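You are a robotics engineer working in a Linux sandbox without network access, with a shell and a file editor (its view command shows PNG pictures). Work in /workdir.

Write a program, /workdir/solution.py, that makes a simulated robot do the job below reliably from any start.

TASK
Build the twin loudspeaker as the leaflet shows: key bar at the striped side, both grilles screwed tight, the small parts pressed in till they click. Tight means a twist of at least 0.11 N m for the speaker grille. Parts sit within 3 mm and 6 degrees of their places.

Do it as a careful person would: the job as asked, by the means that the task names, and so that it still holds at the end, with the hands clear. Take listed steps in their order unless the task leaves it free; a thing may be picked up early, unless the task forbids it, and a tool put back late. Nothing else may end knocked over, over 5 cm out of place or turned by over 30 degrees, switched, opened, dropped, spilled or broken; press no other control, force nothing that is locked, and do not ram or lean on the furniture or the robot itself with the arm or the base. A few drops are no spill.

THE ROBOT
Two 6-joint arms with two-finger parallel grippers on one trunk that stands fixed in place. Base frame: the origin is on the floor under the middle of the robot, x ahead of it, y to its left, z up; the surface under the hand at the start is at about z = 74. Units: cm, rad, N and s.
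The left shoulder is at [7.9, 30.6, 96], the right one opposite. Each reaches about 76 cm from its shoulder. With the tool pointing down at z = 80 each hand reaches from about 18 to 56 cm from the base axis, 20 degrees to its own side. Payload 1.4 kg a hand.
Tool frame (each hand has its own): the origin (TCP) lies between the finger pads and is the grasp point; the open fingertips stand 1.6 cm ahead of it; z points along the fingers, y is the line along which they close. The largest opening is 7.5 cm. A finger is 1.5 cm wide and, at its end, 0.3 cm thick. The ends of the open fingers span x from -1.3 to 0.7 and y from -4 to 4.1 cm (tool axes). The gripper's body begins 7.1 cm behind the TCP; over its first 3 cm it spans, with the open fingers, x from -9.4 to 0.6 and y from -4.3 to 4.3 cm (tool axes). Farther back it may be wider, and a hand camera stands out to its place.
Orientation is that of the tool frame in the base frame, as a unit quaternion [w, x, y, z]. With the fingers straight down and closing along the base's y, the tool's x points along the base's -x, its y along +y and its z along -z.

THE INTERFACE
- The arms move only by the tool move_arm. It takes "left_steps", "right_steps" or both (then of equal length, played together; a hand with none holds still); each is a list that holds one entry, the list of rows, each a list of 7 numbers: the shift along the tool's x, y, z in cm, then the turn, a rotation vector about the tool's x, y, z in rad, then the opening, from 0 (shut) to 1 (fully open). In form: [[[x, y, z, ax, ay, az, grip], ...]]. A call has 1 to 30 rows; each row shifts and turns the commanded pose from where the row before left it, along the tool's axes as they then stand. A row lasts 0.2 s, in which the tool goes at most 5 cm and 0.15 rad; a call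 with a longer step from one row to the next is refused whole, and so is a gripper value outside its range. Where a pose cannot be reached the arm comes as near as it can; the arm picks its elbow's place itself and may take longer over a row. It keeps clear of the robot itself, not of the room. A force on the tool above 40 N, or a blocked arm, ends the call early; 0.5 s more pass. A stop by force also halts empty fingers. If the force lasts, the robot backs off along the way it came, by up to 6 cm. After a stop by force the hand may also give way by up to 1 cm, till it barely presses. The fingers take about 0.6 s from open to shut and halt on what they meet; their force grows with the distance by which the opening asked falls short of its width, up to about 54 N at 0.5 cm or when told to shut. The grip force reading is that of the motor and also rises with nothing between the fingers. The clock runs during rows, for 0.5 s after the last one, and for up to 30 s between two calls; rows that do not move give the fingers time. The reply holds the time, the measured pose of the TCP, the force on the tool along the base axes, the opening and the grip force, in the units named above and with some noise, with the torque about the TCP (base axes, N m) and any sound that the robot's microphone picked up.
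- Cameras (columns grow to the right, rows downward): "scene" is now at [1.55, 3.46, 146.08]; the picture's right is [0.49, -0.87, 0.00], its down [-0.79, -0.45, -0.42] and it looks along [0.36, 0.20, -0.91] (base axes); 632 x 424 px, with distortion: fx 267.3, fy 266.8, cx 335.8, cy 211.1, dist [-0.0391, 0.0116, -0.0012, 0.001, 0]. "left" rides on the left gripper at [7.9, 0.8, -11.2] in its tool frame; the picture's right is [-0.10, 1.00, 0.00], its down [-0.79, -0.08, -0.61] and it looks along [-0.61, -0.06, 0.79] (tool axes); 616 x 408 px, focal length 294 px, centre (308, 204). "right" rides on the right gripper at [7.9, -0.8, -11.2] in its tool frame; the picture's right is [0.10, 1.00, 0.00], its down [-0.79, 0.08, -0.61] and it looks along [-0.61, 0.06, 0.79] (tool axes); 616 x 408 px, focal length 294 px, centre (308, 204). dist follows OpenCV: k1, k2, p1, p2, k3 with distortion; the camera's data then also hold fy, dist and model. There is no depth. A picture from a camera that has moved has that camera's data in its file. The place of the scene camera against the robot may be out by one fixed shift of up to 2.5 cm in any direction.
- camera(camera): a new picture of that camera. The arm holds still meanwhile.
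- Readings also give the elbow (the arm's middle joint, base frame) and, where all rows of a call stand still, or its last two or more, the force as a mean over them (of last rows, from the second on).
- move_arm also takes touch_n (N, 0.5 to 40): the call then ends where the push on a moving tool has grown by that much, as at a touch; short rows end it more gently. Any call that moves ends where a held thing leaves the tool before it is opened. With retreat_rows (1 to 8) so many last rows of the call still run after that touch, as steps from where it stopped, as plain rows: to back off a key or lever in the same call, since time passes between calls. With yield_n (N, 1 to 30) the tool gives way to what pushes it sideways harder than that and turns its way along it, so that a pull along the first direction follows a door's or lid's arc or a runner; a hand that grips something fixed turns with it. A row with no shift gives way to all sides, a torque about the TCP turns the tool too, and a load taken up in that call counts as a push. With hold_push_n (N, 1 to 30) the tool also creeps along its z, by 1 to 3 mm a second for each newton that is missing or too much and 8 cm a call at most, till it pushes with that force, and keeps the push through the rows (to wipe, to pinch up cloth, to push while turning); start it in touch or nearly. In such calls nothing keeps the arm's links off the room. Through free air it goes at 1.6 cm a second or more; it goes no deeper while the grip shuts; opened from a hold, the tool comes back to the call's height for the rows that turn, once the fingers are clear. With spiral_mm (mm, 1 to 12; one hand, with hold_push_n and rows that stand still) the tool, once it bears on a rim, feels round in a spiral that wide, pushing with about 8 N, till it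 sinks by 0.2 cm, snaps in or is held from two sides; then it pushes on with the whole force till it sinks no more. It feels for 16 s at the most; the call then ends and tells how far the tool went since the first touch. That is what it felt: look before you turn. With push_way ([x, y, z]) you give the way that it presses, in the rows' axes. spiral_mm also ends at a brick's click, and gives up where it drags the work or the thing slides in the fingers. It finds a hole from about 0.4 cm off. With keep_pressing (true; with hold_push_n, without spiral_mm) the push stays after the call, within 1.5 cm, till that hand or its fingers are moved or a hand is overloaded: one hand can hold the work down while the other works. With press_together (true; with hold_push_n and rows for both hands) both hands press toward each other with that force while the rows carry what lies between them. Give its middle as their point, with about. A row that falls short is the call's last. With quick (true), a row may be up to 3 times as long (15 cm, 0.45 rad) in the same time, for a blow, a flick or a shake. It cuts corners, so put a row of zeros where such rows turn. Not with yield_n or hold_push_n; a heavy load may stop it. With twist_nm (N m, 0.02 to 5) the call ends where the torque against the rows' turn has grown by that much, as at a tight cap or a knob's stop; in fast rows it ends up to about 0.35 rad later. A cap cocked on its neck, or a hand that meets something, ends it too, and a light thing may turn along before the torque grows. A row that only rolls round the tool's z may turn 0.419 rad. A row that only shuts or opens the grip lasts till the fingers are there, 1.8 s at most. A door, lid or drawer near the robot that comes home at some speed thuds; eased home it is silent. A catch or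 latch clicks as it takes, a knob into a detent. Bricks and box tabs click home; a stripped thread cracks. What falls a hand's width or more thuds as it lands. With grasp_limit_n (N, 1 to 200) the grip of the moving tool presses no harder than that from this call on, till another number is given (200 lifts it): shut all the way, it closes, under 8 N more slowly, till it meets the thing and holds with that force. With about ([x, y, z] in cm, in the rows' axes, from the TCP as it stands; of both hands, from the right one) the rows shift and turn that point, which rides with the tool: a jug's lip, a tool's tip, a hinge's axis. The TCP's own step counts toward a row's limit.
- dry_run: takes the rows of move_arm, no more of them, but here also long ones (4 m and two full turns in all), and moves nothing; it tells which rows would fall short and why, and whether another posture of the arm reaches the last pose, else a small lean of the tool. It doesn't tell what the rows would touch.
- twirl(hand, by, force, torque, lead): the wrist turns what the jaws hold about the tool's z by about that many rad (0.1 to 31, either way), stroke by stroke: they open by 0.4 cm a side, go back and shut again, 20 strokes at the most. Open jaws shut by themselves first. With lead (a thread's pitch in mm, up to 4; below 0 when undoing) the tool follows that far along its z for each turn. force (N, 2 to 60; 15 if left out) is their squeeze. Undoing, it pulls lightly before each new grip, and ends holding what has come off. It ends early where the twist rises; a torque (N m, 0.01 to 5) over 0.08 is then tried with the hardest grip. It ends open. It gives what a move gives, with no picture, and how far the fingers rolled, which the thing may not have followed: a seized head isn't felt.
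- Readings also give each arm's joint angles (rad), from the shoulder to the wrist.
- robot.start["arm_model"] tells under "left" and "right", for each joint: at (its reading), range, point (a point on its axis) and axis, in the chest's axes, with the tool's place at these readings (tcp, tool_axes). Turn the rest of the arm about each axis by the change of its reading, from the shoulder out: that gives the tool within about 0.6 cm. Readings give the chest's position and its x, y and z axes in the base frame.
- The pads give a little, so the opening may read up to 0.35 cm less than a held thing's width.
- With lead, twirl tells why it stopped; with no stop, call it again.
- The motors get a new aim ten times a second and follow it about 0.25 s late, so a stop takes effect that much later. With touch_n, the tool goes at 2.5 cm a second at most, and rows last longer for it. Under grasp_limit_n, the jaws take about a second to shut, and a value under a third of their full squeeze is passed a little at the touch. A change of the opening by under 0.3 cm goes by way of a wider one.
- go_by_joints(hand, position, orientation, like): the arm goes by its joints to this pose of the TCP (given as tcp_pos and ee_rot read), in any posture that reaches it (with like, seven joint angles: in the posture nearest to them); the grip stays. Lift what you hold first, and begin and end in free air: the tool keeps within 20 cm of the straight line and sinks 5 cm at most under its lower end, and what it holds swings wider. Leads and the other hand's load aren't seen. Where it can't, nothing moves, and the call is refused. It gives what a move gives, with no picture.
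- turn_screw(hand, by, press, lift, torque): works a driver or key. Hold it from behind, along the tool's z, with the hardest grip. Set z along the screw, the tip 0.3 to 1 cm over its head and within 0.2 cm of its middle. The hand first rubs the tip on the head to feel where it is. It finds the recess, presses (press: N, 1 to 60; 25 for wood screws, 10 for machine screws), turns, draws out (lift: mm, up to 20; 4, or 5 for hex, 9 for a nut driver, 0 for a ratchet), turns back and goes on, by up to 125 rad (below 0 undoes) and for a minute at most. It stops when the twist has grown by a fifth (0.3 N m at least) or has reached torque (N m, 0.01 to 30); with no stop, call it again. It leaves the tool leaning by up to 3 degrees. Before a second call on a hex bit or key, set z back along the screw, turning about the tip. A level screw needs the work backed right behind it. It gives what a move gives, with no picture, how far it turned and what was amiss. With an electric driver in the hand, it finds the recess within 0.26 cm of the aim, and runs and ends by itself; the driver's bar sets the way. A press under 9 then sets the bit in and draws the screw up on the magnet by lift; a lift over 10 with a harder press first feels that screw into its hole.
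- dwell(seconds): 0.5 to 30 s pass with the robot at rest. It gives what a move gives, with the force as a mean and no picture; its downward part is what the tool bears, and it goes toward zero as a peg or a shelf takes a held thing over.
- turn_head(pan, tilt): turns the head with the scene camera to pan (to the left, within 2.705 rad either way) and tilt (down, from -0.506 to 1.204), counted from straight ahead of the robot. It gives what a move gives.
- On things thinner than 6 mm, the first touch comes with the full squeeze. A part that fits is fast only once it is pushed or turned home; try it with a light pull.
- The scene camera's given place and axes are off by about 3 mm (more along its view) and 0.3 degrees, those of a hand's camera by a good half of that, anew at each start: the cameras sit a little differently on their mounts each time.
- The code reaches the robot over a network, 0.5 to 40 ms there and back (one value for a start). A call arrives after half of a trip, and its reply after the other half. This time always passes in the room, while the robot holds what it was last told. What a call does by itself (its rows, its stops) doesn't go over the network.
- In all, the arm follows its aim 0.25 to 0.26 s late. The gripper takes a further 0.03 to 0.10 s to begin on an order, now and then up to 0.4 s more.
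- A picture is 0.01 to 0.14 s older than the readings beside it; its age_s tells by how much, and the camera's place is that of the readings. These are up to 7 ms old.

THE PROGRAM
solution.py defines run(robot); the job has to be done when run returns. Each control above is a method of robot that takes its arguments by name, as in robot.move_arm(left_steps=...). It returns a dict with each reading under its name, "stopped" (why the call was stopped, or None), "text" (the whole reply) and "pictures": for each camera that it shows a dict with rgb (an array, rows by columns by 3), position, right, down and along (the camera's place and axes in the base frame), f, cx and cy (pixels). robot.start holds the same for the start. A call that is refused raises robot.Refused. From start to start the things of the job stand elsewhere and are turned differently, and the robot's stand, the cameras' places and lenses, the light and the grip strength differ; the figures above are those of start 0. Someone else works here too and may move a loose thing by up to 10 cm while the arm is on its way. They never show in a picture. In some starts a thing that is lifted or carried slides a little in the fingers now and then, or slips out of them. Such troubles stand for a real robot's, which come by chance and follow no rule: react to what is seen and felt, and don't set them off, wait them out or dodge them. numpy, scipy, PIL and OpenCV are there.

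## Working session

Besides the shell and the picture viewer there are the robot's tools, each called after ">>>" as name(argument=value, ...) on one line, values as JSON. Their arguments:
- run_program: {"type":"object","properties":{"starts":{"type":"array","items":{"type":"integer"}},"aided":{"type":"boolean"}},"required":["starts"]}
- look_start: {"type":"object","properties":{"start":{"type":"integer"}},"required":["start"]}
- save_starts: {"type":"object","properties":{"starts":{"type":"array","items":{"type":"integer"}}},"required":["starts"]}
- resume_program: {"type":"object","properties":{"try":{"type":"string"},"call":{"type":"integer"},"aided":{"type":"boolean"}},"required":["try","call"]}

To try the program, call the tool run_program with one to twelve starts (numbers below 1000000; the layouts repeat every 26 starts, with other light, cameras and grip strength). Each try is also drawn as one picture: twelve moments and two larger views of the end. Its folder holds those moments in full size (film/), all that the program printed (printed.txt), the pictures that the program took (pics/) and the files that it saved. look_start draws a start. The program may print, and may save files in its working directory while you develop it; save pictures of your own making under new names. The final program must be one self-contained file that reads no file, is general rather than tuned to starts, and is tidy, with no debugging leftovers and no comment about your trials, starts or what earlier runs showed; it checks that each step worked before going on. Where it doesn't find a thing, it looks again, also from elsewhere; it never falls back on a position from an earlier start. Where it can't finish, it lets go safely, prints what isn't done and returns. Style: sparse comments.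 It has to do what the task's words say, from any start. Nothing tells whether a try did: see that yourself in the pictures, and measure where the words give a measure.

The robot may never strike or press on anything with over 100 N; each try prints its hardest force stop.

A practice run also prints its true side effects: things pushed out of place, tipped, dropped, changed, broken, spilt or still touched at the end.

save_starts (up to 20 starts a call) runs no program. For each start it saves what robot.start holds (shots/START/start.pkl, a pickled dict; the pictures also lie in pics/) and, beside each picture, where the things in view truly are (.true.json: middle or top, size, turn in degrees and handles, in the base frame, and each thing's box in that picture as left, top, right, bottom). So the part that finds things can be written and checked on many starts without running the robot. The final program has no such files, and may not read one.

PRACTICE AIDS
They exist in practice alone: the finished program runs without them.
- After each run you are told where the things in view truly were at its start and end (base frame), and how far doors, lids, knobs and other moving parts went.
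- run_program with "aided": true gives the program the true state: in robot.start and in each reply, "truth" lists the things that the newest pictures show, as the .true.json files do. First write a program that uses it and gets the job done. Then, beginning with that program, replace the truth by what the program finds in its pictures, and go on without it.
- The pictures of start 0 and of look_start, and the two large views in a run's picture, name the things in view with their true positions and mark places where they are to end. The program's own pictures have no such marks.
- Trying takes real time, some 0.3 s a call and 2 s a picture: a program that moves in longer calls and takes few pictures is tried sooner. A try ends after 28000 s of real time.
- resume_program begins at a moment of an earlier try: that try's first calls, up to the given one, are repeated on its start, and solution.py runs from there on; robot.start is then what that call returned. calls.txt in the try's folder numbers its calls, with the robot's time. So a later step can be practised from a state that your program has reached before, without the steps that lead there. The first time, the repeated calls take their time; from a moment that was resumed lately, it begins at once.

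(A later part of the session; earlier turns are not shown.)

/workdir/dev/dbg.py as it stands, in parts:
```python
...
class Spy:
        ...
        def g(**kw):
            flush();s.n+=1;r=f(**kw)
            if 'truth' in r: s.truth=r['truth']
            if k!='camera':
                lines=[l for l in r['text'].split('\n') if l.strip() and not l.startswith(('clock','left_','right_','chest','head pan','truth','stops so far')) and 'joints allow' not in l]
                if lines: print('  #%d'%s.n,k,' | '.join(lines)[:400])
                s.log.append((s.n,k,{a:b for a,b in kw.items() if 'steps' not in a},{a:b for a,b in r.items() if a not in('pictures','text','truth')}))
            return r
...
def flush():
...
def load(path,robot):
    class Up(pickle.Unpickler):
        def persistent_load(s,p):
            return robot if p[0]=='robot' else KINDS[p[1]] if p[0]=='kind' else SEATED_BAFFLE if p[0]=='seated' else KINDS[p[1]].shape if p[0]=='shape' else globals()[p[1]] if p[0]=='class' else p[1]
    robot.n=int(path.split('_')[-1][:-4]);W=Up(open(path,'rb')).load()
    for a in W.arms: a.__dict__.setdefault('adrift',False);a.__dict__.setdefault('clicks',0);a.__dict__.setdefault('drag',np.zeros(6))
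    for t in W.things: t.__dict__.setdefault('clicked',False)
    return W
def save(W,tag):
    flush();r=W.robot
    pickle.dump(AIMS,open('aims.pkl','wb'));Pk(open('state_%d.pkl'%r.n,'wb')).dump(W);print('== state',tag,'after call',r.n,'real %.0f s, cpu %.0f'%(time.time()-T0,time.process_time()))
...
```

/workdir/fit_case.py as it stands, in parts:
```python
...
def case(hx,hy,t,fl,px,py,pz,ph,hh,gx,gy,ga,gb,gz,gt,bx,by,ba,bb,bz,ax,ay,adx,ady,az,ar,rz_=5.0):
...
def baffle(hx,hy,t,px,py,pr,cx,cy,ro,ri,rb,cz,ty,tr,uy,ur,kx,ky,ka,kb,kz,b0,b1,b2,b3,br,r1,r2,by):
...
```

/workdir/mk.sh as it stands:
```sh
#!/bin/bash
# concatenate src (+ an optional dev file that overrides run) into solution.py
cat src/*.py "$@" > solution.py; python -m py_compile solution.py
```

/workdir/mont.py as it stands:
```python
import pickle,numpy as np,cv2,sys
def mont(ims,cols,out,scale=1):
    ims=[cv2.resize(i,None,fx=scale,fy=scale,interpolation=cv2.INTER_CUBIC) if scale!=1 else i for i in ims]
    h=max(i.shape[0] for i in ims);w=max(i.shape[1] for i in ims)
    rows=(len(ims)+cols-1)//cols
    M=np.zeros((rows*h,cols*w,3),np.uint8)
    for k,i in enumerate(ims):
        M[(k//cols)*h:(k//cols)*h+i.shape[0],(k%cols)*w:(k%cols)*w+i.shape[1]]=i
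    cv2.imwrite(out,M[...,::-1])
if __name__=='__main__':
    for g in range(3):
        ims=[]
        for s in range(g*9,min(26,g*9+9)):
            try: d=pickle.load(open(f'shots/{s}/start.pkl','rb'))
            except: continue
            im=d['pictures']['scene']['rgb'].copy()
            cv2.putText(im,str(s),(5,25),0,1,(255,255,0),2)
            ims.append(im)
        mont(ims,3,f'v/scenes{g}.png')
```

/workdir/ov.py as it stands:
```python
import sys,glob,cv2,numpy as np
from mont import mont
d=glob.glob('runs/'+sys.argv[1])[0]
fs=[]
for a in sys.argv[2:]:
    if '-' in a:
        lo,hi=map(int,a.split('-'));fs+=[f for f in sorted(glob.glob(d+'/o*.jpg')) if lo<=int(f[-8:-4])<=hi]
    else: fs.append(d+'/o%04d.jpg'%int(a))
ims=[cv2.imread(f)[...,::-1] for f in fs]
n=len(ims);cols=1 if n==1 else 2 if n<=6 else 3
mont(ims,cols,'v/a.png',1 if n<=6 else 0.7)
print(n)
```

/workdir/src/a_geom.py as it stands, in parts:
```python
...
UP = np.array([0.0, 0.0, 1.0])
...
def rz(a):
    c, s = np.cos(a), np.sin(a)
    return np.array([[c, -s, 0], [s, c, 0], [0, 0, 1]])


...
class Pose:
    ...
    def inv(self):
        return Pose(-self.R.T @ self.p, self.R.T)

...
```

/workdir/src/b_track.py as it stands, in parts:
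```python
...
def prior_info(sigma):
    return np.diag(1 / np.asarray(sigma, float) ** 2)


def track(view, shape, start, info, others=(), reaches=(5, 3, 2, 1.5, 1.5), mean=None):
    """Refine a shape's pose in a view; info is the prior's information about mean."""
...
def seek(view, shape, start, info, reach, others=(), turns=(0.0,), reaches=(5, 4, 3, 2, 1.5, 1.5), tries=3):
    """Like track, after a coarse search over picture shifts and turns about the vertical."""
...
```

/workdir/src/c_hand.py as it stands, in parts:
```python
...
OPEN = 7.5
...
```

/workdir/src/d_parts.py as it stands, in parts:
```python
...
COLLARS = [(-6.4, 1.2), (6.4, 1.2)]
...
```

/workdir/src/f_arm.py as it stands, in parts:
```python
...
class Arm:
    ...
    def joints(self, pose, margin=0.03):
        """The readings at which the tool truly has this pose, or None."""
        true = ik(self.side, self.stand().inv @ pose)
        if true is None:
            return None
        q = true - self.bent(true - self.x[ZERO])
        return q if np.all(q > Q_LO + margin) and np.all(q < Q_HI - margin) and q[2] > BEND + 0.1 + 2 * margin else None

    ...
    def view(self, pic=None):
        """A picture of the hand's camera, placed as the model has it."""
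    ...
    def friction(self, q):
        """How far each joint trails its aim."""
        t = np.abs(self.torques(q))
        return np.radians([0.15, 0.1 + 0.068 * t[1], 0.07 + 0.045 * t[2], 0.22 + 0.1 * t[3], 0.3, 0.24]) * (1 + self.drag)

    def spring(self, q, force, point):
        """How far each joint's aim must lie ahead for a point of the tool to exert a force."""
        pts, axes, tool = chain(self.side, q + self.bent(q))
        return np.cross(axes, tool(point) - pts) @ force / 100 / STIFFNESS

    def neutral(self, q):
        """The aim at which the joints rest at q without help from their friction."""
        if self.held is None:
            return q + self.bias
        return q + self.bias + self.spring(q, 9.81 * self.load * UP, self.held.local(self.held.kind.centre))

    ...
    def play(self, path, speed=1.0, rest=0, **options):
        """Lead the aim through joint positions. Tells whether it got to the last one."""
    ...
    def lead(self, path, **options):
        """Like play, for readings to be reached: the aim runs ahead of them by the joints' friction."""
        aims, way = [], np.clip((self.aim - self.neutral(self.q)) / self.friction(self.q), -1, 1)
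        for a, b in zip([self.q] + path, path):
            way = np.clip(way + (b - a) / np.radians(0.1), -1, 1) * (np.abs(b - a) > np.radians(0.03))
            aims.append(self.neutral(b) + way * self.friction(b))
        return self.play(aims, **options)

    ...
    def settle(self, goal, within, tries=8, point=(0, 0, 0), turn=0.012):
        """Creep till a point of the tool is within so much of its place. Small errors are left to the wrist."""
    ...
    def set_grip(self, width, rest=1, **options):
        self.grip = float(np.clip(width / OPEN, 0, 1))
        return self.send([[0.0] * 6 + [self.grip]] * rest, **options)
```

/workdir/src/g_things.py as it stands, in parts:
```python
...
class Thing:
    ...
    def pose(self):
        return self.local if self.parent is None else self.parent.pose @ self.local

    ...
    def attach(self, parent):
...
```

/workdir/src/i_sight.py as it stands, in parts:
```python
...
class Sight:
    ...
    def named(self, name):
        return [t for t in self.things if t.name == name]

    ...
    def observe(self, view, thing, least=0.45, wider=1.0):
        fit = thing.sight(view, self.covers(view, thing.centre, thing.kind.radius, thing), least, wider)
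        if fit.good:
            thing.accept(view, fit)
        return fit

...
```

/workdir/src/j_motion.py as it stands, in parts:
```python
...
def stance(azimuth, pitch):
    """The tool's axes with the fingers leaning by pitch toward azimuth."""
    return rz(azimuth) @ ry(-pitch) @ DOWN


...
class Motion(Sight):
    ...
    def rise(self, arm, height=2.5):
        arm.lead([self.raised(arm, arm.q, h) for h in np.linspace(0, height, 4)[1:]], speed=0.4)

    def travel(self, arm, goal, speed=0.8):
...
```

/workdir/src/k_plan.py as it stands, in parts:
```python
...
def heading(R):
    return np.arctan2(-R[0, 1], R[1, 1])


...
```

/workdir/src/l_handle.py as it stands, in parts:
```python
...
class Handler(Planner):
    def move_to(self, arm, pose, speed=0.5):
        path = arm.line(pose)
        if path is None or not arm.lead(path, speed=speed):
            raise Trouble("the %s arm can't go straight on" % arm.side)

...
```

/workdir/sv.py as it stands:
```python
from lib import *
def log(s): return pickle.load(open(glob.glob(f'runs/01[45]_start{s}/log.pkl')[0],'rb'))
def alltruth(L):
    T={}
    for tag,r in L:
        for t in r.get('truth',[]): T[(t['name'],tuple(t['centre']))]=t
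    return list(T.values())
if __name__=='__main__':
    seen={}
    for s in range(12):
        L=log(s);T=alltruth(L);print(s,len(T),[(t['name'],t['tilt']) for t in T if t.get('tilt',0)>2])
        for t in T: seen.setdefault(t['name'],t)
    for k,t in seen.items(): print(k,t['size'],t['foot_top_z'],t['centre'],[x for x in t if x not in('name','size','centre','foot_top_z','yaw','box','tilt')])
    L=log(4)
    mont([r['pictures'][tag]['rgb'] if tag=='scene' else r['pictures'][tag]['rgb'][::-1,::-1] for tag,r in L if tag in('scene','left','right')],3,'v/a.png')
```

View /workdir/v/a.png

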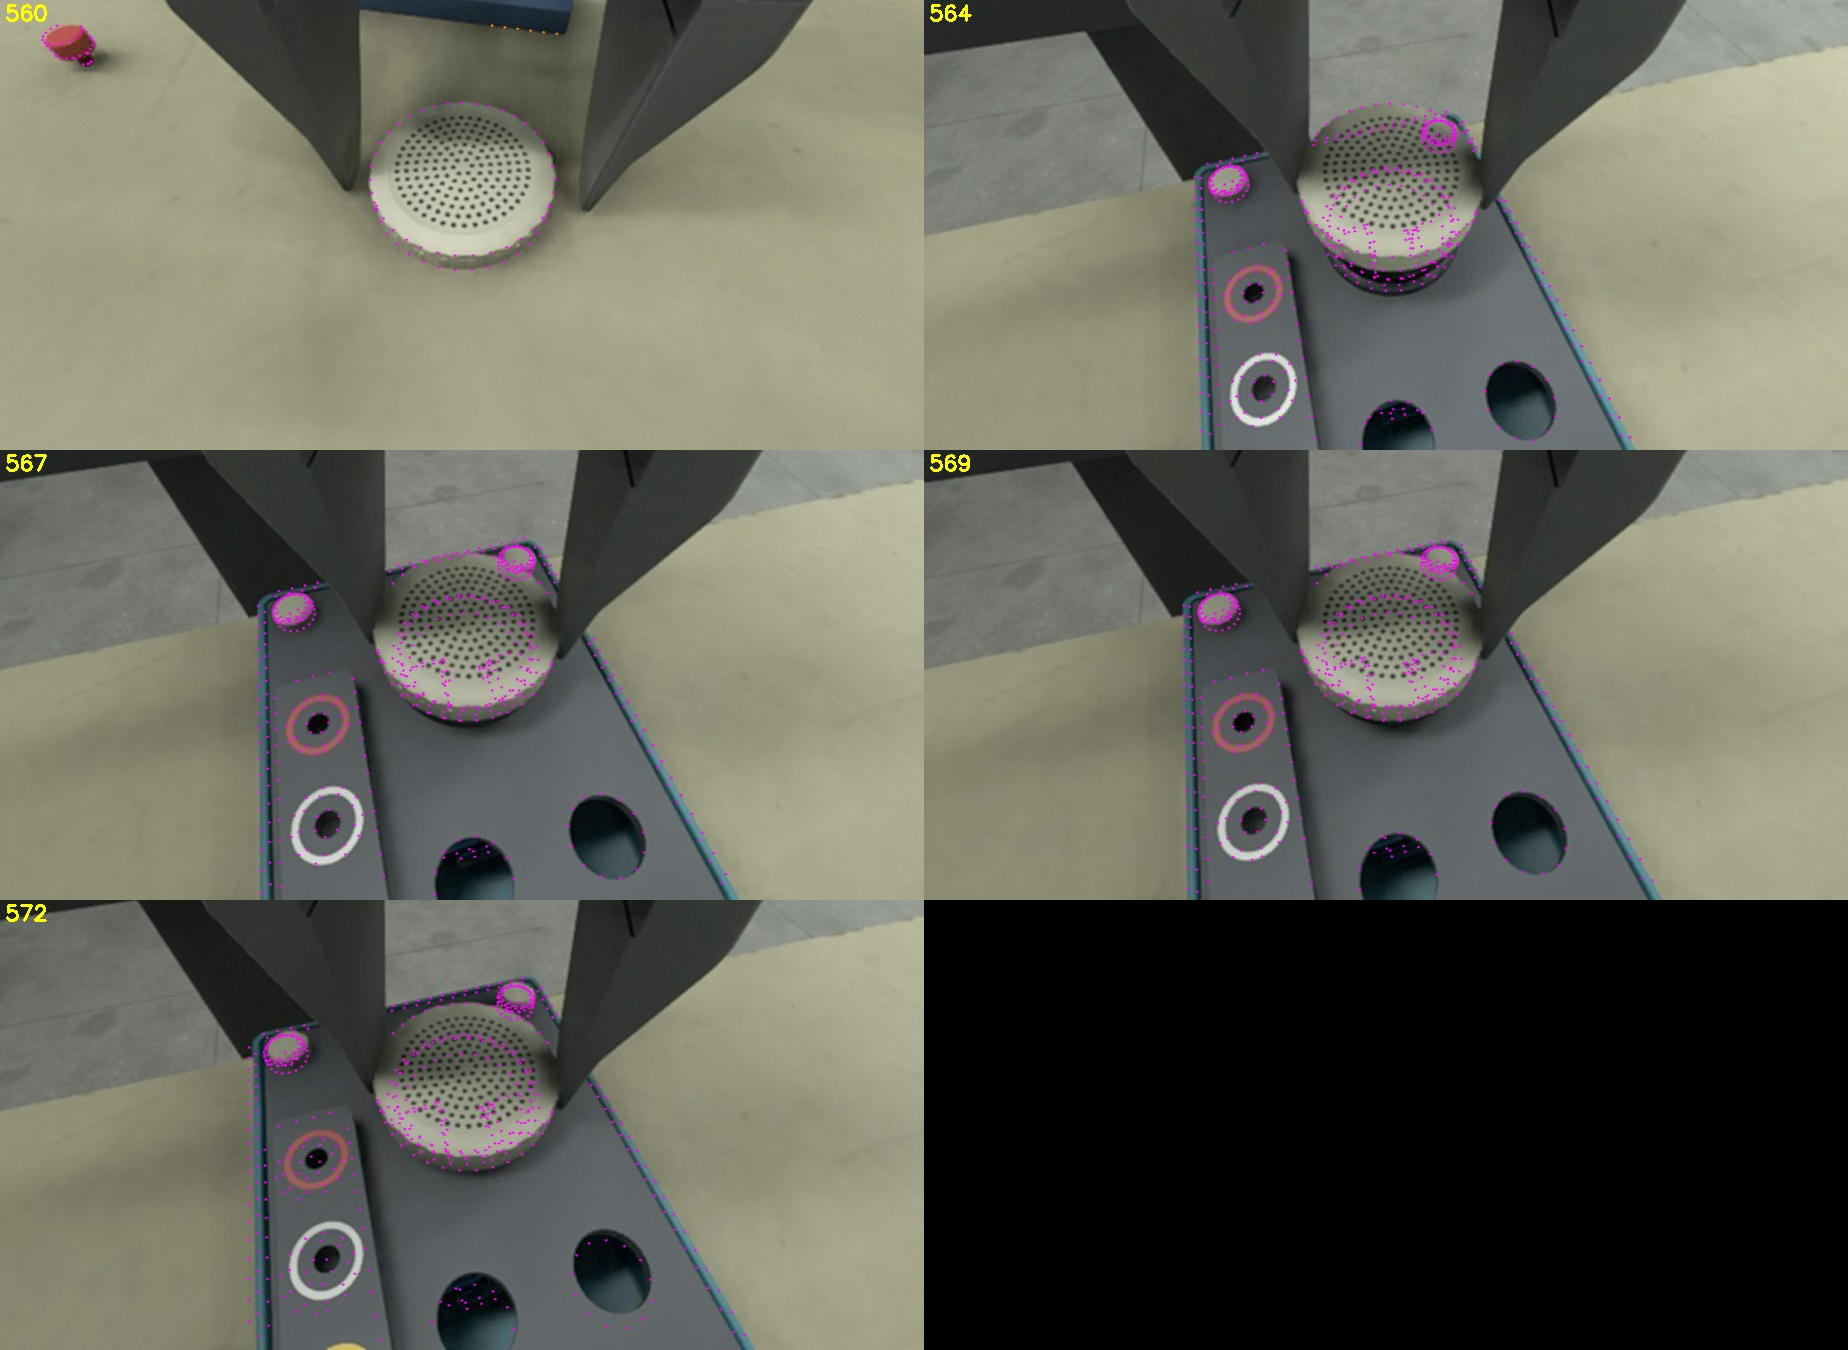

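```bash
cd /workdir; cat > dev/t5.py <<'E'
def run(robot):
    robot=Spy(robot);W=load('/workdir/runs/023_start2/state_572.pkl',robot)
    try:
        arm=W.arms[1];g=arm.held;baffle=W.named('baffle')[0];case=baffle.parent;grip=W.grip_
        c=baffle.pose([*COLLARS[0],0.92]);T0_=Pose(c,g.pose.R)@g.local.inv;yaw0=case.pose.yaw
        hi,lo=np.radians([150,40]);h0=heading(T0_.R)
        rel=Pose(c).inv@T0_;rel=Pose(R=rz(-h0))@rel
        def tool(h,dz=0): return Pose(c+dz*UP,rz(h))@rel
        def look():
            v=arm.view();I=prior_info([.4,.4,.3,.015,.015,.06])
            f=seek(v,baffle.shape,baffle.pose,I,14,[(g.shape,g.pose,.05)],turns=(-.06,-.03,0,.03))
            k=track(v,g.shape,g.pose,prior_info([.2,.2,.2,.02,.02,.001]))
            return 'case %.2f yaw %.1f centre %s | grille %.2f over baffle %s'%(f.match,np.degrees(f.pose.yaw-yaw0),(f.pose([*COLLARS[0],.92])-c)*10,k.match,(f.pose.inv(k.pose.p)-[*COLLARS[0],0])*10)
        def log(tag):
            print(tag,'h %.1f'%np.degrees(heading(arm.tool.R)),'lag',np.degrees(arm.aim-arm.q),'F',arm.force,'T',np.array(arm.reply['right_ft_torque']),'w',arm.width,look(),robot.n)
        arm.set_grip(0,3,grasp_limit_n=12);h=h0;total=0
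        for stroke in range(5):
            while h>lo+.05:
                n=max(h-np.radians(22),lo);qs=[arm.joints(tool(a,-.1*stroke),0) for a in np.linspace(h,n,5)[1:]];aims=[]
                for a,b in zip([arm.joints(tool(h,-.1*stroke),0)]+qs,qs):
                    aims.append(arm.neutral(b)+np.clip((b-a)/np.radians(.15),-1,1)*arm.friction(b)+arm.spring(b,-4*UP,g.local.p))
                arm.play(aims,speed=.5);total+=h-n;h=n;log('%4.0f'%np.degrees(total))
                if abs(arm.aim-arm.q)[5]>np.radians(1.6): print('tight?');stroke=9;break
            arm.play([arm.q],speed=.2);arm.set_grip(6.7,3);save(W,'open')
            if stroke>=4: break
            arm.lead([arm.joints(tool(a,.1-.1*stroke),0) for a in np.linspace(h,hi,12)[1:]],speed=.8);h=hi
            arm.settle(tool(h,-.1*stroke),.08,point=g.local.p,turn=.012);log('back');arm.set_grip(0,6,grasp_limit_n=12)
    except Exception: traceback.print_exc()
    flush()
E
./mk.sh dev/dbg.py dev/t5.py
```

```text
(no output)
```

>>> resume_program(try="023_start2", call=572)

```text
start 2: the program ran to its end; ended at 837 s after 91 calls; force stops 0; side effects: none; picture: runs/024_start2/film.png
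truly, at the start (base frame, cm): speaker case middle [53.0, 5.0, 76.5], turned -90.0 degrees; battery pack middle [49.7, 24.8, 74.9], turned 36.0 degrees; amplifier board middle [41.2, 11.5, 74.7], turned 88.0 degrees; damping pad middle [49.3, 33.1, 75.0], turned -110.0 degrees; damping pad middle [35.6, 50.0, 75.0], turned 114.0 degrees; baffle plate middle [36.3, 29.5, 74.7], turned -88.0 degrees; speaker driver middle [32.8, -38.4, 75.5], turned 23.0 degrees; speaker driver middle [40.9, -0.9, 75.5], turned 115.0 degrees; radio module middle [45.7, -35.0, 74.7], turned -166.0 degrees; push rivet middle [57.1, 19.6, 75.0], turned 84.0 degrees; push rivet middle [39.9, -15.6, 75.0], turned -84.0 degrees; push rivet middle [34.4, 9.7, 75.0], turned -67.0 degrees; push rivet middle [44.0, -18.9, 75.0], turned 152.0 degrees; speaker grille middle [40.8, -26.9, 74.6], turned -134.0 degrees; speaker grille middle [45.0, -52.5, 74.6], turned -105.0 degrees; tweeter middle [61.1, -34.0, 75.1], turned 28.0 degrees
truly, at the end (base frame, cm): speaker case middle [37.4, 9.5, 76.5], turned 1.0 degrees; amplifier board middle [42.2, 8.1, 75.6], turned 1.0 degrees; damping pad middle [42.4, 13.4, 75.6], turned -180.0 degrees; baffle plate middle [37.4, 9.5, 79.1], turned 1.0 degrees; speaker driver middle [43.8, 10.7, 78.1], turned 129.0 degrees; push rivet middle [27.5, 13.7, 78.6], turned 60.0 degrees; push rivet middle [47.3, 14.0, 78.6], turned -35.0 degrees; push rivet middle [27.6, 4.9, 78.6], turned -78.0 degrees; push rivet middle [47.4, 5.2, 78.6], turned 178.0 degrees; speaker grille middle [31.0, 10.6, 79.6], turned -161.0 degrees; speaker grille middle [45.0, -52.5, 74.6], turned -105.0 degrees; tweeter middle [61.1, -34.0, 75.1], turned 28.0 degrees; bass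 tube middle [64.6, -44.7, 75.7], turned 121.0 degrees; red button middle [43.7, -10.3, 74.8], turned 41.0 degrees; white button middle [61.2, -39.8, 74.8], turned -169.0 degrees; yellow button middle [36.0, -8.9, 74.8], turned -78.0 degrees
 state open after call 621 real 120 s, cpu 7
back h 150.0 lag [-0.04  0.93 -0.12  0.05  0.22  0.34] F [-1.3 -4.4  1. ] T [-0.02  0.04 -0.01] w 6.72 case 0.80 yaw -0.1 centre [-1.26  1.25 -0.33] | grille 0.75 over baffle [-0.15 -0.04  6.7 ] 627
 361 h 128.6 lag [-0.21  2.18 -0.04 -0.22 -0.89  0.89] F [ -6.5 -11.3   3.2] T [ 0.21 -0.11  0.08] w 5.82 case 0.74 yaw -0.2 centre [-0.58 -0.51 -2.14] | grille 0.78 over baffle [-0.16  0.08  7.45] 630
 383 h 106.7 lag [-0.32  2.61 -0.93  0.25 -0.92  0.85] F [-2.8 -4.5  4.2] T [-0.18  0.21  0.05] w 5.82 case 0.74 yaw -0.1 centre [-0.9  -0.54 -1.4 ] | grille 0.80 over baffle [-0.12  0.18  6.58] 632
 405 h 84.6 lag [-0.24  2.42 -0.47 -0.3  -0.38  0.8 ] F [1.4 4.  5.2] T [-0.09 -0.04  0.09] w 5.82 case 0.74 yaw -0.1 centre [-0.7  -1.1  -0.67] | grille 0.81 over baffle [0.11 0.2  6.18] 634
 427 h 62.4 lag [-0.22  2.45 -0.99 -0.05 -0.07  0.66] F [0.  1.1 3.4] T [-0.12  0.01  0.09] w 5.82 case 0.76 yaw -0.1 centre [-0.35 -1.14 -0.79] | grille 0.82 over baffle [0.17 0.34 5.69] 636
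 449 h 40.4 lag [-0.27  1.51 -1.77  1.    0.07  0.63] F [4.1 7.4 1.6] T [-0.08  0.04  0.07] w 5.82 case 0.79 yaw -0.2 centre [-0.13 -1.17 -0.25] | grille 0.79 over baffle [0.26 0.22 6.09] 638
== state open after call 640 real 158 s, cpu 9
back h 150.1 lag [-0.13  1.54 -1.48  0.83 -0.1   0.15] F [-2.8 -4.7 -0.2] T [ 0.   -0.03  0.02] w 6.7 case 0.82 yaw 0.1 centre [-0.9   0.52 -0.9 ] | grille 0.77 over baffle [-0.26  0.17  6.67] 650
 471 h 128.8 lag [-0.23  3.13 -0.88  0.36 -0.82  0.97] F [-2.  -3.   5.7] T [-0.2   0.07  0.09] w 5.78 case 0.75 yaw -0.2 centre [-0.63 -0.37 -2.1 ] | grille 0.79 over baffle [-0.2   0.19  6.87] 653
 493 h 106.5 lag [-0.33  3.17 -1.07  0.28 -0.9   0.52] F [-3.1 -6.4  4.8] T [-0.12  0.1   0.07] w 5.78 case 0.73 yaw -0.1 centre [-0.57 -0.29 -1.73] | grille 0.79 over baffle [-0.12  0.22  6.1 ] 655
 515 h 84.6 lag [-0.28  3.42 -1.63  0.42 -0.51  0.72] F [ -6.2 -10.3   4.1] T [ 0.02 -0.08  0.1 ] w 5.78 case 0.73 yaw -0.2 centre [-0.33 -0.78 -1.34] | grille 0.79 over baffle [0.16 0.19 5.6 ] 657
 537 h 63.4 lag [-0.37  2.9  -0.92 -0.18 -0.27  1.43] F [5.3 9.9 7.6] T [-0.09  0.12  0.25] w 5.78 case 0.75 yaw -0.3 centre [-0.1  -0.92 -0.68] | grille 0.81 over baffle [0.27 0.37 5.17] 659
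 559 h 42.5 lag [-0.5   1.67 -1.33  0.5   0.08  2.42] F [1.9 2.4 2.8] T [0.01 0.05 0.37] w 5.84 case 0.78 yaw -0.7 centre [ 0.5  -0.63 -1.21] | grille 0.81 over baffle [-0.01  0.23  6.01] 661
tight?
== state open after call 663 real 202 s, cpu 12
```

```bash
cd /workdir; cut -c1-215 runs/024_start2/printed.txt | head -24; ls runs/024_start2 | grep -v '^[ov]0'; python ov.py 024_start2 650-661
```

```text
  22 h 138.1 lag [-0.29  2.24 -0.16  0.36 -0.9   0.81] F [-1.9 -4.3  3.1] T [-0.23  0.14  0.07] w 5.82 case 0.82 yaw -0.2 centre [-0.88  0.65 -2.  ] | grille 0.79 over baffle [-0.26  0.17  9.09] 575
  44 h 116.0 lag [-0.44  2.08  0.21 -0.14 -1.08  0.57] F [4.3 7.5 4.3] T [-0.14  0.24  0.08] w 5.82 case 0.71 yaw -0.1 centre [-1.12  1.46 -1.95] | grille 0.79 over baffle [-0.2   0.41  9.09] 577
  66 h 93.7 lag [-0.32  2.06  0.21 -0.33 -0.75  0.45] F [4.9 8.3 5.6] T [-0.08  0.04  0.03] w 5.81 case 0.76 yaw -0.2 centre [-0.28  0.6  -1.05] | grille 0.80 over baffle [-0.02  0.38  8.05] 579
  88 h 71.8 lag [-0.32  2.36 -0.39 -0.1  -0.38  0.57] F [ 0.2 -0.6  3.3] T [ 0.   -0.08  0.07] w 5.82 case 0.72 yaw -0.2 centre [-0.47 -0.06 -0.85] | grille 0.81 over baffle [0.17 0.33 7.89] 581
 110 h 49.9 lag [-0.38  0.8  -0.55  0.04  0.01  0.57] F [-5.9 -8.2 -0.2] T [ 0.01 -0.04  0.09] w 5.82 case 0.76 yaw -0.2 centre [-0.72  0.18 -0.76] | grille 0.82 over baffle [0.17 0.23 8.14] 583
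 119 h 40.5 lag [-0.33  0.66 -0.18 -0.08  0.02  0.67] F [5.2 8.1 1.9] T [-0.09 -0.14  0.09] w 5.82 case 0.77 yaw -0.3 centre [-0.05  0.02 -0.26] | grille 0.80 over baffle [0.32 0.13 7.94] 585
== state open after call 587 real 50 s, cpu 3
back h 150.0 lag [-0.32  0.21 -0.1   0.11  0.06 -0.47] F [-1.  -0.4  0.1] T [ 0.02  0.01 -0.04] w 6.72 case 0.83 yaw -0.2 centre [ 0.45  0.56 -0.59] | grille 0.74 over baffle [-0.29  0.12  8.3 ] 592
 141 h 128.6 lag [-0.4   2.3   0.23 -0.29 -0.94  0.64] F [-3.3 -6.4  4.6] T [ 0.07 -0.07  0.05] w 5.81 case 0.77 yaw -0.1 centre [-0.73 -0.04 -2.65] | grille 0.80 over baffle [-0.23  0.28  8.86] 595
 163 h 106.6 lag [-0.36  2.62 -0.42  0.11 -0.84  0.62] F [-4.1 -6.5  4.3] T [-0.08  0.07  0.08] w 5.84 case 0.70 yaw -0.2 centre [-0.37  0.21 -2.07] | grille 0.79 over baffle [-0.18  0.31  8.24] 597
 185 h 84.4 lag [-0.36  2.47 -0.13 -0.2  -0.63  0.5 ] F [3.8 7.2 5.4] T [-0.04  0.02 -0.01] w 5.81 case 0.73 yaw -0.1 centre [-0.48  0.01 -0.71] | grille 0.82 over baffle [0.19 0.25 7.33] 599
 207 h 62.4 lag [-0.35  2.47 -0.47 -0.06 -0.43  0.45] F [-0.5  0.2  4.4] T [-0.03  0.05  0.08] w 5.82 case 0.76 yaw -0.2 centre [-0.25 -0.16 -1.04] | grille 0.82 over baffle [0.15 0.23 7.32] 601
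 229 h 40.4 lag [-0.28  0.14  1.26 -1.07  0.05  0.6 ] F [2.9 4.2 2.7] T [-0.02  0.04  0.08] w 5.82 case 0.78 yaw -0.2 centre [-0.15 -0.54 -0.94] | grille 0.82 over baffle [0.19 0.16 7.54] 603
== state open after call 605 real 82 s, cpu 5
back h 149.9 lag [ 0.06  1.03 -0.41  0.03  0.05 -0.1 ] F [0.2 0.1 1.7] T [-0.07 -0.02 -0.07] w 6.71 case 0.81 yaw 0.0 centre [-0.71  1.15 -0.54] | grille 0.75 over baffle [-0.18  0.1   7.84] 608
 251 h 128.6 lag [-0.25  2.36 -0.29  0.13 -0.88  0.71] F [-5.5 -9.6  3.1] T [-0.01 -0.06  0.14] w 5.83 case 0.74 yaw -0.1 centre [-0.78 -0.43 -2.13] | grille 0.78 over baffle [-0.24  0.28  7.89] 611
 273 h 106.3 lag [-0.26  2.22 -0.03 -0.2  -0.65  0.5 ] F [-0.3  0.6  4.1] T [-0.03  0.04  0.07] w 5.83 case 0.69 yaw -0.2 centre [-0.44 -0.07 -1.7 ] | grille 0.76 over baffle [-0.26  0.32  7.43] 613
 295 h 84.3 lag [-0.26  1.93  0.37 -0.61 -0.38  0.46] F [-5.  -6.7  4. ] T [ 0.08 -0.12  0.08] w 5.83 case 0.73 yaw -0.1 centre [-0.56 -0.6  -1.12] | grille 0.78 over baffle [0.12 0.27 6.72] 615
 317 h 62.4 lag [-0.26  1.95  0.06 -0.45 -0.12  0.6 ] F [4.5 8.9 5.4] T [-0.17 -0.03  0.05] w 5.83 case 0.76 yaw -0.1 centre [-0.26 -0.6  -0.46] | grille 0.79 over baffle [0.26 0.29 6.4 ] 617
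 339 h 40.6 lag [-0.28  0.63 -0.16 -0.03  0.08  0.74] F [-0.8 -0.9  0.4] T [-0.04 -0.03  0.05] w 5.83 case 0.78 yaw -0.3 centre [ 0.02 -0.76 -0.65] | grille 0.80 over baffle [0.16 0.23 6.88] 619
== state open after call 621 real 120 s, cpu 7
back h 150.0 lag [-0.04  0.93 -0.12  0.05  0.22  0.34] F [-1.3 -4.4  1. ] T [-0.02  0.04 -0.01] w 6.72 case 0.80 yaw -0.1 centre [-1.26  1.25 -0.33] | grille 0.75 over baffle [-0.15 -0.04  6.7 ] 627
 361 h 128.6 lag [-0.21  2.18 -0.04 -0.22 -0.89  0.89] F [ -6.5 -11.3   3.2] T [ 0.21 -0.11  0.08] w 5.82 case 0.74 yaw -0.2 centre [-0.58 -0.51 -2.14] | grille 0.78 over baffle [-0.16  0.08  7.45] 630
 383 h 106.7 lag [-0.32  2.61 -0.93  0.25 -0.92  0.85] F [-2.8 -4.5  4.2] T [-0.18  0.21  0.05] w 5.82 case 0.74 yaw -0.1 centre [-0.9  -0.54 -1.4 ] | grille 0.80 over baffle [-0.12  0.18  6.58] 632
aims.pkl
calls.txt
film
film.png
pics
printed.txt
solution.py
state_587.pkl
state_605.pkl
state_621.pkl
state_640.pkl
state_663.pkl
6
```

```bash
cd /workdir; cat > dev/t5.py <<'E'
def run(robot):
    robot=Spy(robot);W=load('/workdir/runs/024_start2/state_663.pkl',robot)
    try:
        arm=W.arms[1];g=arm.held;baffle=W.named('baffle')[0];case=baffle.parent
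        g.attach(baffle);arm.held=None;arm.load=0;g.local=Pose([*COLLARS[0],.62]);W.rise(arm,4);arm.adrift=True
        arm=W.arms[0];arm.grip=6.8/OPEN;c=g.pose.p
        def tool(h,dz=0): R=stance(h,0);return Pose(c+(.65+dz)*UP-R@[.05,0,1.2],R)
        h=np.radians(-55);W.travel(arm,tool(h,3));v=arm.view();print([W.observe(v,t) for t in (case,baffle)]);c=g.pose.p;yaw0=case.pose.yaw
        W.move_to(arm,tool(h,.3));arm.settle(tool(h),.08,point=[0,0,1.2])
        def look():
            v=arm.view();I=prior_info([.4,.4,.3,.015,.015,.06])
            f=seek(v,baffle.shape,baffle.pose,I,14,[(g.shape,g.pose,.05)],turns=(-.12,-.09,-.06,-.03,0,.03))
            return 'case %.2f yaw %.1f'%(f.match,np.degrees(f.pose.yaw-yaw0))
        def turn(by):
            nonlocal h
            n=h-np.radians(by);qs=[arm.joints(tool(a),0) for a in np.linspace(h,n,3)];h=n
            arm.play([arm.neutral(b)+np.clip((b-a)/np.radians(.1),-1,1)*arm.friction(b)+arm.spring(b,-4*UP,[0,0,1.2]) for a,b in zip(qs,qs[1:])],speed=.3)
            print('  h %.1f of %.1f'%(np.degrees(heading(arm.tool.R)),np.degrees(h)),'lag',np.degrees(arm.aim-arm.q),'T',np.array(arm.reply['left_ft_torque']),'grip',arm.reply['left_gripper_force'],arm.width)
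        for force in (5,8,12,18,28,54):
            arm.set_grip(0,6,grasp_limit_n=force);print('force',force)
            for by in (3,3,3): turn(by)
            print(look())
        arm.play([arm.q],speed=.2);arm.set_grip(6.8,3);W.rise(arm,3)
    except Exception: traceback.print_exc()
    flush()
E
./mk.sh dev/dbg.py dev/t5.py
```

```text
(no output)
```

>>> resume_program(try="024_start2", call=663)

```text
start 2: the program ran to its end; ended at 889 s after 42 calls; force stops 0; side effects: none; picture: runs/025_start2/film.png
truly, at the start (base frame, cm): speaker case middle [53.0, 5.0, 76.5], turned -90.0 degrees; battery pack middle [49.7, 24.8, 74.9], turned 36.0 degrees; amplifier board middle [41.2, 11.5, 74.7], turned 88.0 degrees; damping pad middle [49.3, 33.1, 75.0], turned -110.0 degrees; damping pad middle [35.6, 50.0, 75.0], turned 114.0 degrees; baffle plate middle [36.3, 29.5, 74.7], turned -88.0 degrees; speaker driver middle [32.8, -38.4, 75.5], turned 23.0 degrees; speaker driver middle [40.9, -0.9, 75.5], turned 115.0 degrees; radio module middle [45.7, -35.0, 74.7], turned -166.0 degrees; push rivet middle [57.1, 19.6, 75.0], turned 84.0 degrees; push rivet middle [39.9, -15.6, 75.0], turned -84.0 degrees; push rivet middle [34.4, 9.7, 75.0], turned -67.0 degrees; push rivet middle [44.0, -18.9, 75.0], turned 152.0 degrees; speaker grille middle [40.8, -26.9, 74.6], turned -134.0 degrees; speaker grille middle [45.0, -52.5, 74.6], turned -105.0 degrees; tweeter middle [61.1, -34.0, 75.1], turned 28.0 degrees
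truly, at the end (base frame, cm): speaker case middle [36.6, 7.2, 76.5], turned -22.0 degrees; amplifier board middle [40.6, 4.2, 75.6], turned -22.0 degrees; baffle plate middle [36.6, 7.3, 79.1], turned -23.0 degrees; speaker driver middle [42.9, 6.0, 78.1], turned 106.0 degrees; radio module middle [38.7, 5.4, 75.9], turned 158.0 degrees; push rivet middle [29.1, 15.1, 78.6], turned 37.0 degrees; push rivet middle [25.8, 6.9, 78.6], turned -101.0 degrees; push rivet middle [44.1, -0.6, 78.6], turned 155.0 degrees; speaker grille middle [31.1, 10.8, 79.6], turned 176.0 degrees; speaker grille middle [45.0, -52.5, 74.6], turned -105.0 degrees; tweeter middle [61.1, -34.0, 75.1], turned 28.0 degrees; bass tube middle [64.6, -44.7, 75.7], turned 121.0 degrees; red button middle [43.7, -10.3, 74.8], turned 41.0 degrees; yellow button middle [36.0, -8.9, 74.8], turned -78.0 degrees; volume knob middle [63.0, -7.2, 75.1], turned 16.0 degrees; pin holder middle [54.0, -20.0, 74.6], turned -90.0 degrees
[match 0.78 of 317, match 0.81 of 322]
force 5
  h -57.2 of -58.0 lag [ 0.23  0.23  0.49 -0.78 -0.13 -0.95] T [0.06 0.02 0.12] grip 3.2 5.83
  h -60.2 of -61.0 lag [ 0.26  0.05  0.7  -0.73 -0.15 -0.96] T [0.1  0.04 0.12] grip 3.6 5.79
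  h -62.8 of -64.0 lag [ 0.37 -0.17  0.87 -0.82  0.01 -1.26] T [0.09 0.01 0.19] grip 4.7 5.8
case 0.63 yaw -0.2
force 8
  h -65.5 of -67.0 lag [ 0.33  0.17  0.23 -0.02 -0.05 -1.52] T [-0.03  0.07  0.15] grip 6.2 5.82
  h -68.4 of -70.0 lag [ 0.38 -0.06  0.48 -0.22 -0.01 -1.64] T [0.02 0.   0.24] grip 6.9 5.83
  h -71.4 of -73.0 lag [ 0.32 -0.17  0.6  -0.25 -0.08 -1.63] T [0.01 0.05 0.17] grip 6.8 5.83
case 0.62 yaw -0.6
force 12
  h -74.2 of -76.0 lag [ 0.33 -0.09  0.43 -0.05 -0.13 -1.85] T [-0.11  0.08  0.2 ] grip 10.1 5.84
  h -78.0 of -79.0 lag [ 0.28  0.02  0.19  0.23 -0.15 -1.11] T [0.01 0.   0.16] grip 7.6 5.81
  h -80.0 of -82.0 lag [ 0.37 -0.17  0.42  0.05 -0.27 -2.06] T [-0.02  0.03  0.28] grip 8.3 5.77
case 0.59 yaw -0.7
force 18
  h -81.4 of -85.0 lag [ 0.46 -0.14  0.45  0.21 -0.22 -3.4 ] T [-0.08  0.02  0.47] grip 15.8 5.75
  h -84.4 of -88.0 lag [ 0.68 -0.33  0.67 -0.07 -0.37 -3.35] T [-0.03  0.04  0.56] grip 15.3 5.75
  h -88.1 of -91.0 lag [ 0.53 -0.41  0.74 -0.05 -0.5  -2.75] T [-0.03  0.13  0.46] grip 15.1 5.75
case 0.60 yaw -6.7
force 28
  h -90.9 of -94.0 lag [ 0.53 -0.18  0.45  0.29 -0.38 -2.92] T [-0.04  0.22  0.53] grip 27.5 5.74
  h -93.5 of -97.0 lag [ 0.46 -0.46  0.77  0.01 -0.66 -3.44] T [-0.11 -0.02  0.57] grip 27.2 5.74
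  h -96.8 of -100.0 lag [ 0.54 -0.14  0.42  0.18 -0.36 -3.06] T [-0.11  0.    0.56] grip 27.5 5.74
case 0.17 yaw -5.1
force 54
  h -100.1 of -103.0 lag [ 0.45 -0.13  0.41  0.12 -0.46 -2.74] T [-0.2  -0.08  0.46] grip 54.5 5.72
  h -103.3 of -106.0 lag [ 0.52 -0.18  0.49  0.33 -0.45 -2.55] T [ 0.18 -0.03  0.46] grip 54.2 5.72
  h -105.3 of -109.0 lag [ 0.7  -0.29  0.58  0.31 -0.38 -3.41] T [-0.15  0.06  0.55] grip 54.5 5.72
case 0.19 yaw -7.8
```

```bash
cd /workdir; grep -h "stopped\|left the\|slip" runs/*/printed.txt | sed 's/#[0-9]* //' | cut -c1-260 | sort | uniq -c | sort -rn | head -12; cat p1.py; python side.py driver '02[12]_*' >/dev/null
```

```text
      1 {'stopped': None, 'text': 'left hand would fall short: row 1 (row 1: joint 4 at its end (1 is at the shoulder); short by 39.9 cm and 0.0 rad; no clear posture reaches the last pose from here)', 'left hand would fall short': 'row 1 (row 1: joint 4 at its end (1
      1 dict_keys(['stopped', 'text', 'clock', 'left_tcp_pos', 'left_ee_rot', 'left_force', 'left_ft_torque', 'left_gripper_width', 'left_gripper_force', 'left_joint angles', 'left_elbow', 'right_tcp_pos', 'right_ee_rot', 'right_force', 'right_ft_torque', 'right_gripp
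      1   move_arm the right tool went since the first touch: [-0.01, 0.23, -0.38] | heard: snap | stopped in row 5 (right hand): it sank and bears again, or is held from two sides; the commanded pose is now the measured one
      1   move_arm stops so far: 1, the hardest at 40 N | stopped in row 1 (left hand): the force on the tool passed its limit at 40 N (the readings are from after the stop); the commanded pose is now the measured one
from sv import *
from col2 import NAME
class Fake:
    def __init__(s,L): s.start=L[0][1]
def world(s):
    L=log(s);W=Job(Fake(L));r=[r for tag,r in L if tag=='scene'][2]
    for a in W.arms: a.note(L[2][1])
    v=W.head.view(r['pictures']['scene']);W.find_table(v);W.find_leaflet(v);W.find_large(v)
    for g in W.find_small(v,W.things,200,False): W.note_down(v,g.name,g.pose,.3)
    return W
def pick(W,t,g): W._t=t
def set_down(W,g,p): W._t.local=p.pose
def insert(W,g,p,seat):
    t=W._t;t.parent=seat.host;t.local=seat.host.pose.inv@p.pose;t.fitted=True
    print('     -> az %.0f open %.1f/%.1f  %.1fs'%(np.degrees(wrap(heading(p.pose.R@g.tool.R)-bearing(g.arm,p.pose.p)[0])),g.opening-g.width,p.opening-g.width,time.time()-T[0]));T[0]=time.time()
Job.pick,Job.set_down,Job.insert=pick,set_down,insert
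T=[0]
if __name__=='__main__':
  for s in map(int,sys.argv[1:]):
    W=world(s);print('=====',s,W.named('case'),np.degrees(W.named('case')[0].pose.yaw));T[0]=time.time()
    W.bring_case();print('%.1fs'%(time.time()-T[0]));T[0]=time.time()
    for seat in W.seats():
        if any(not t.fitted for t in W.named(seat.name)):
            try: W.fit(seat)
            except Trouble as e: print('TROUBLE',seat.name,e)
```

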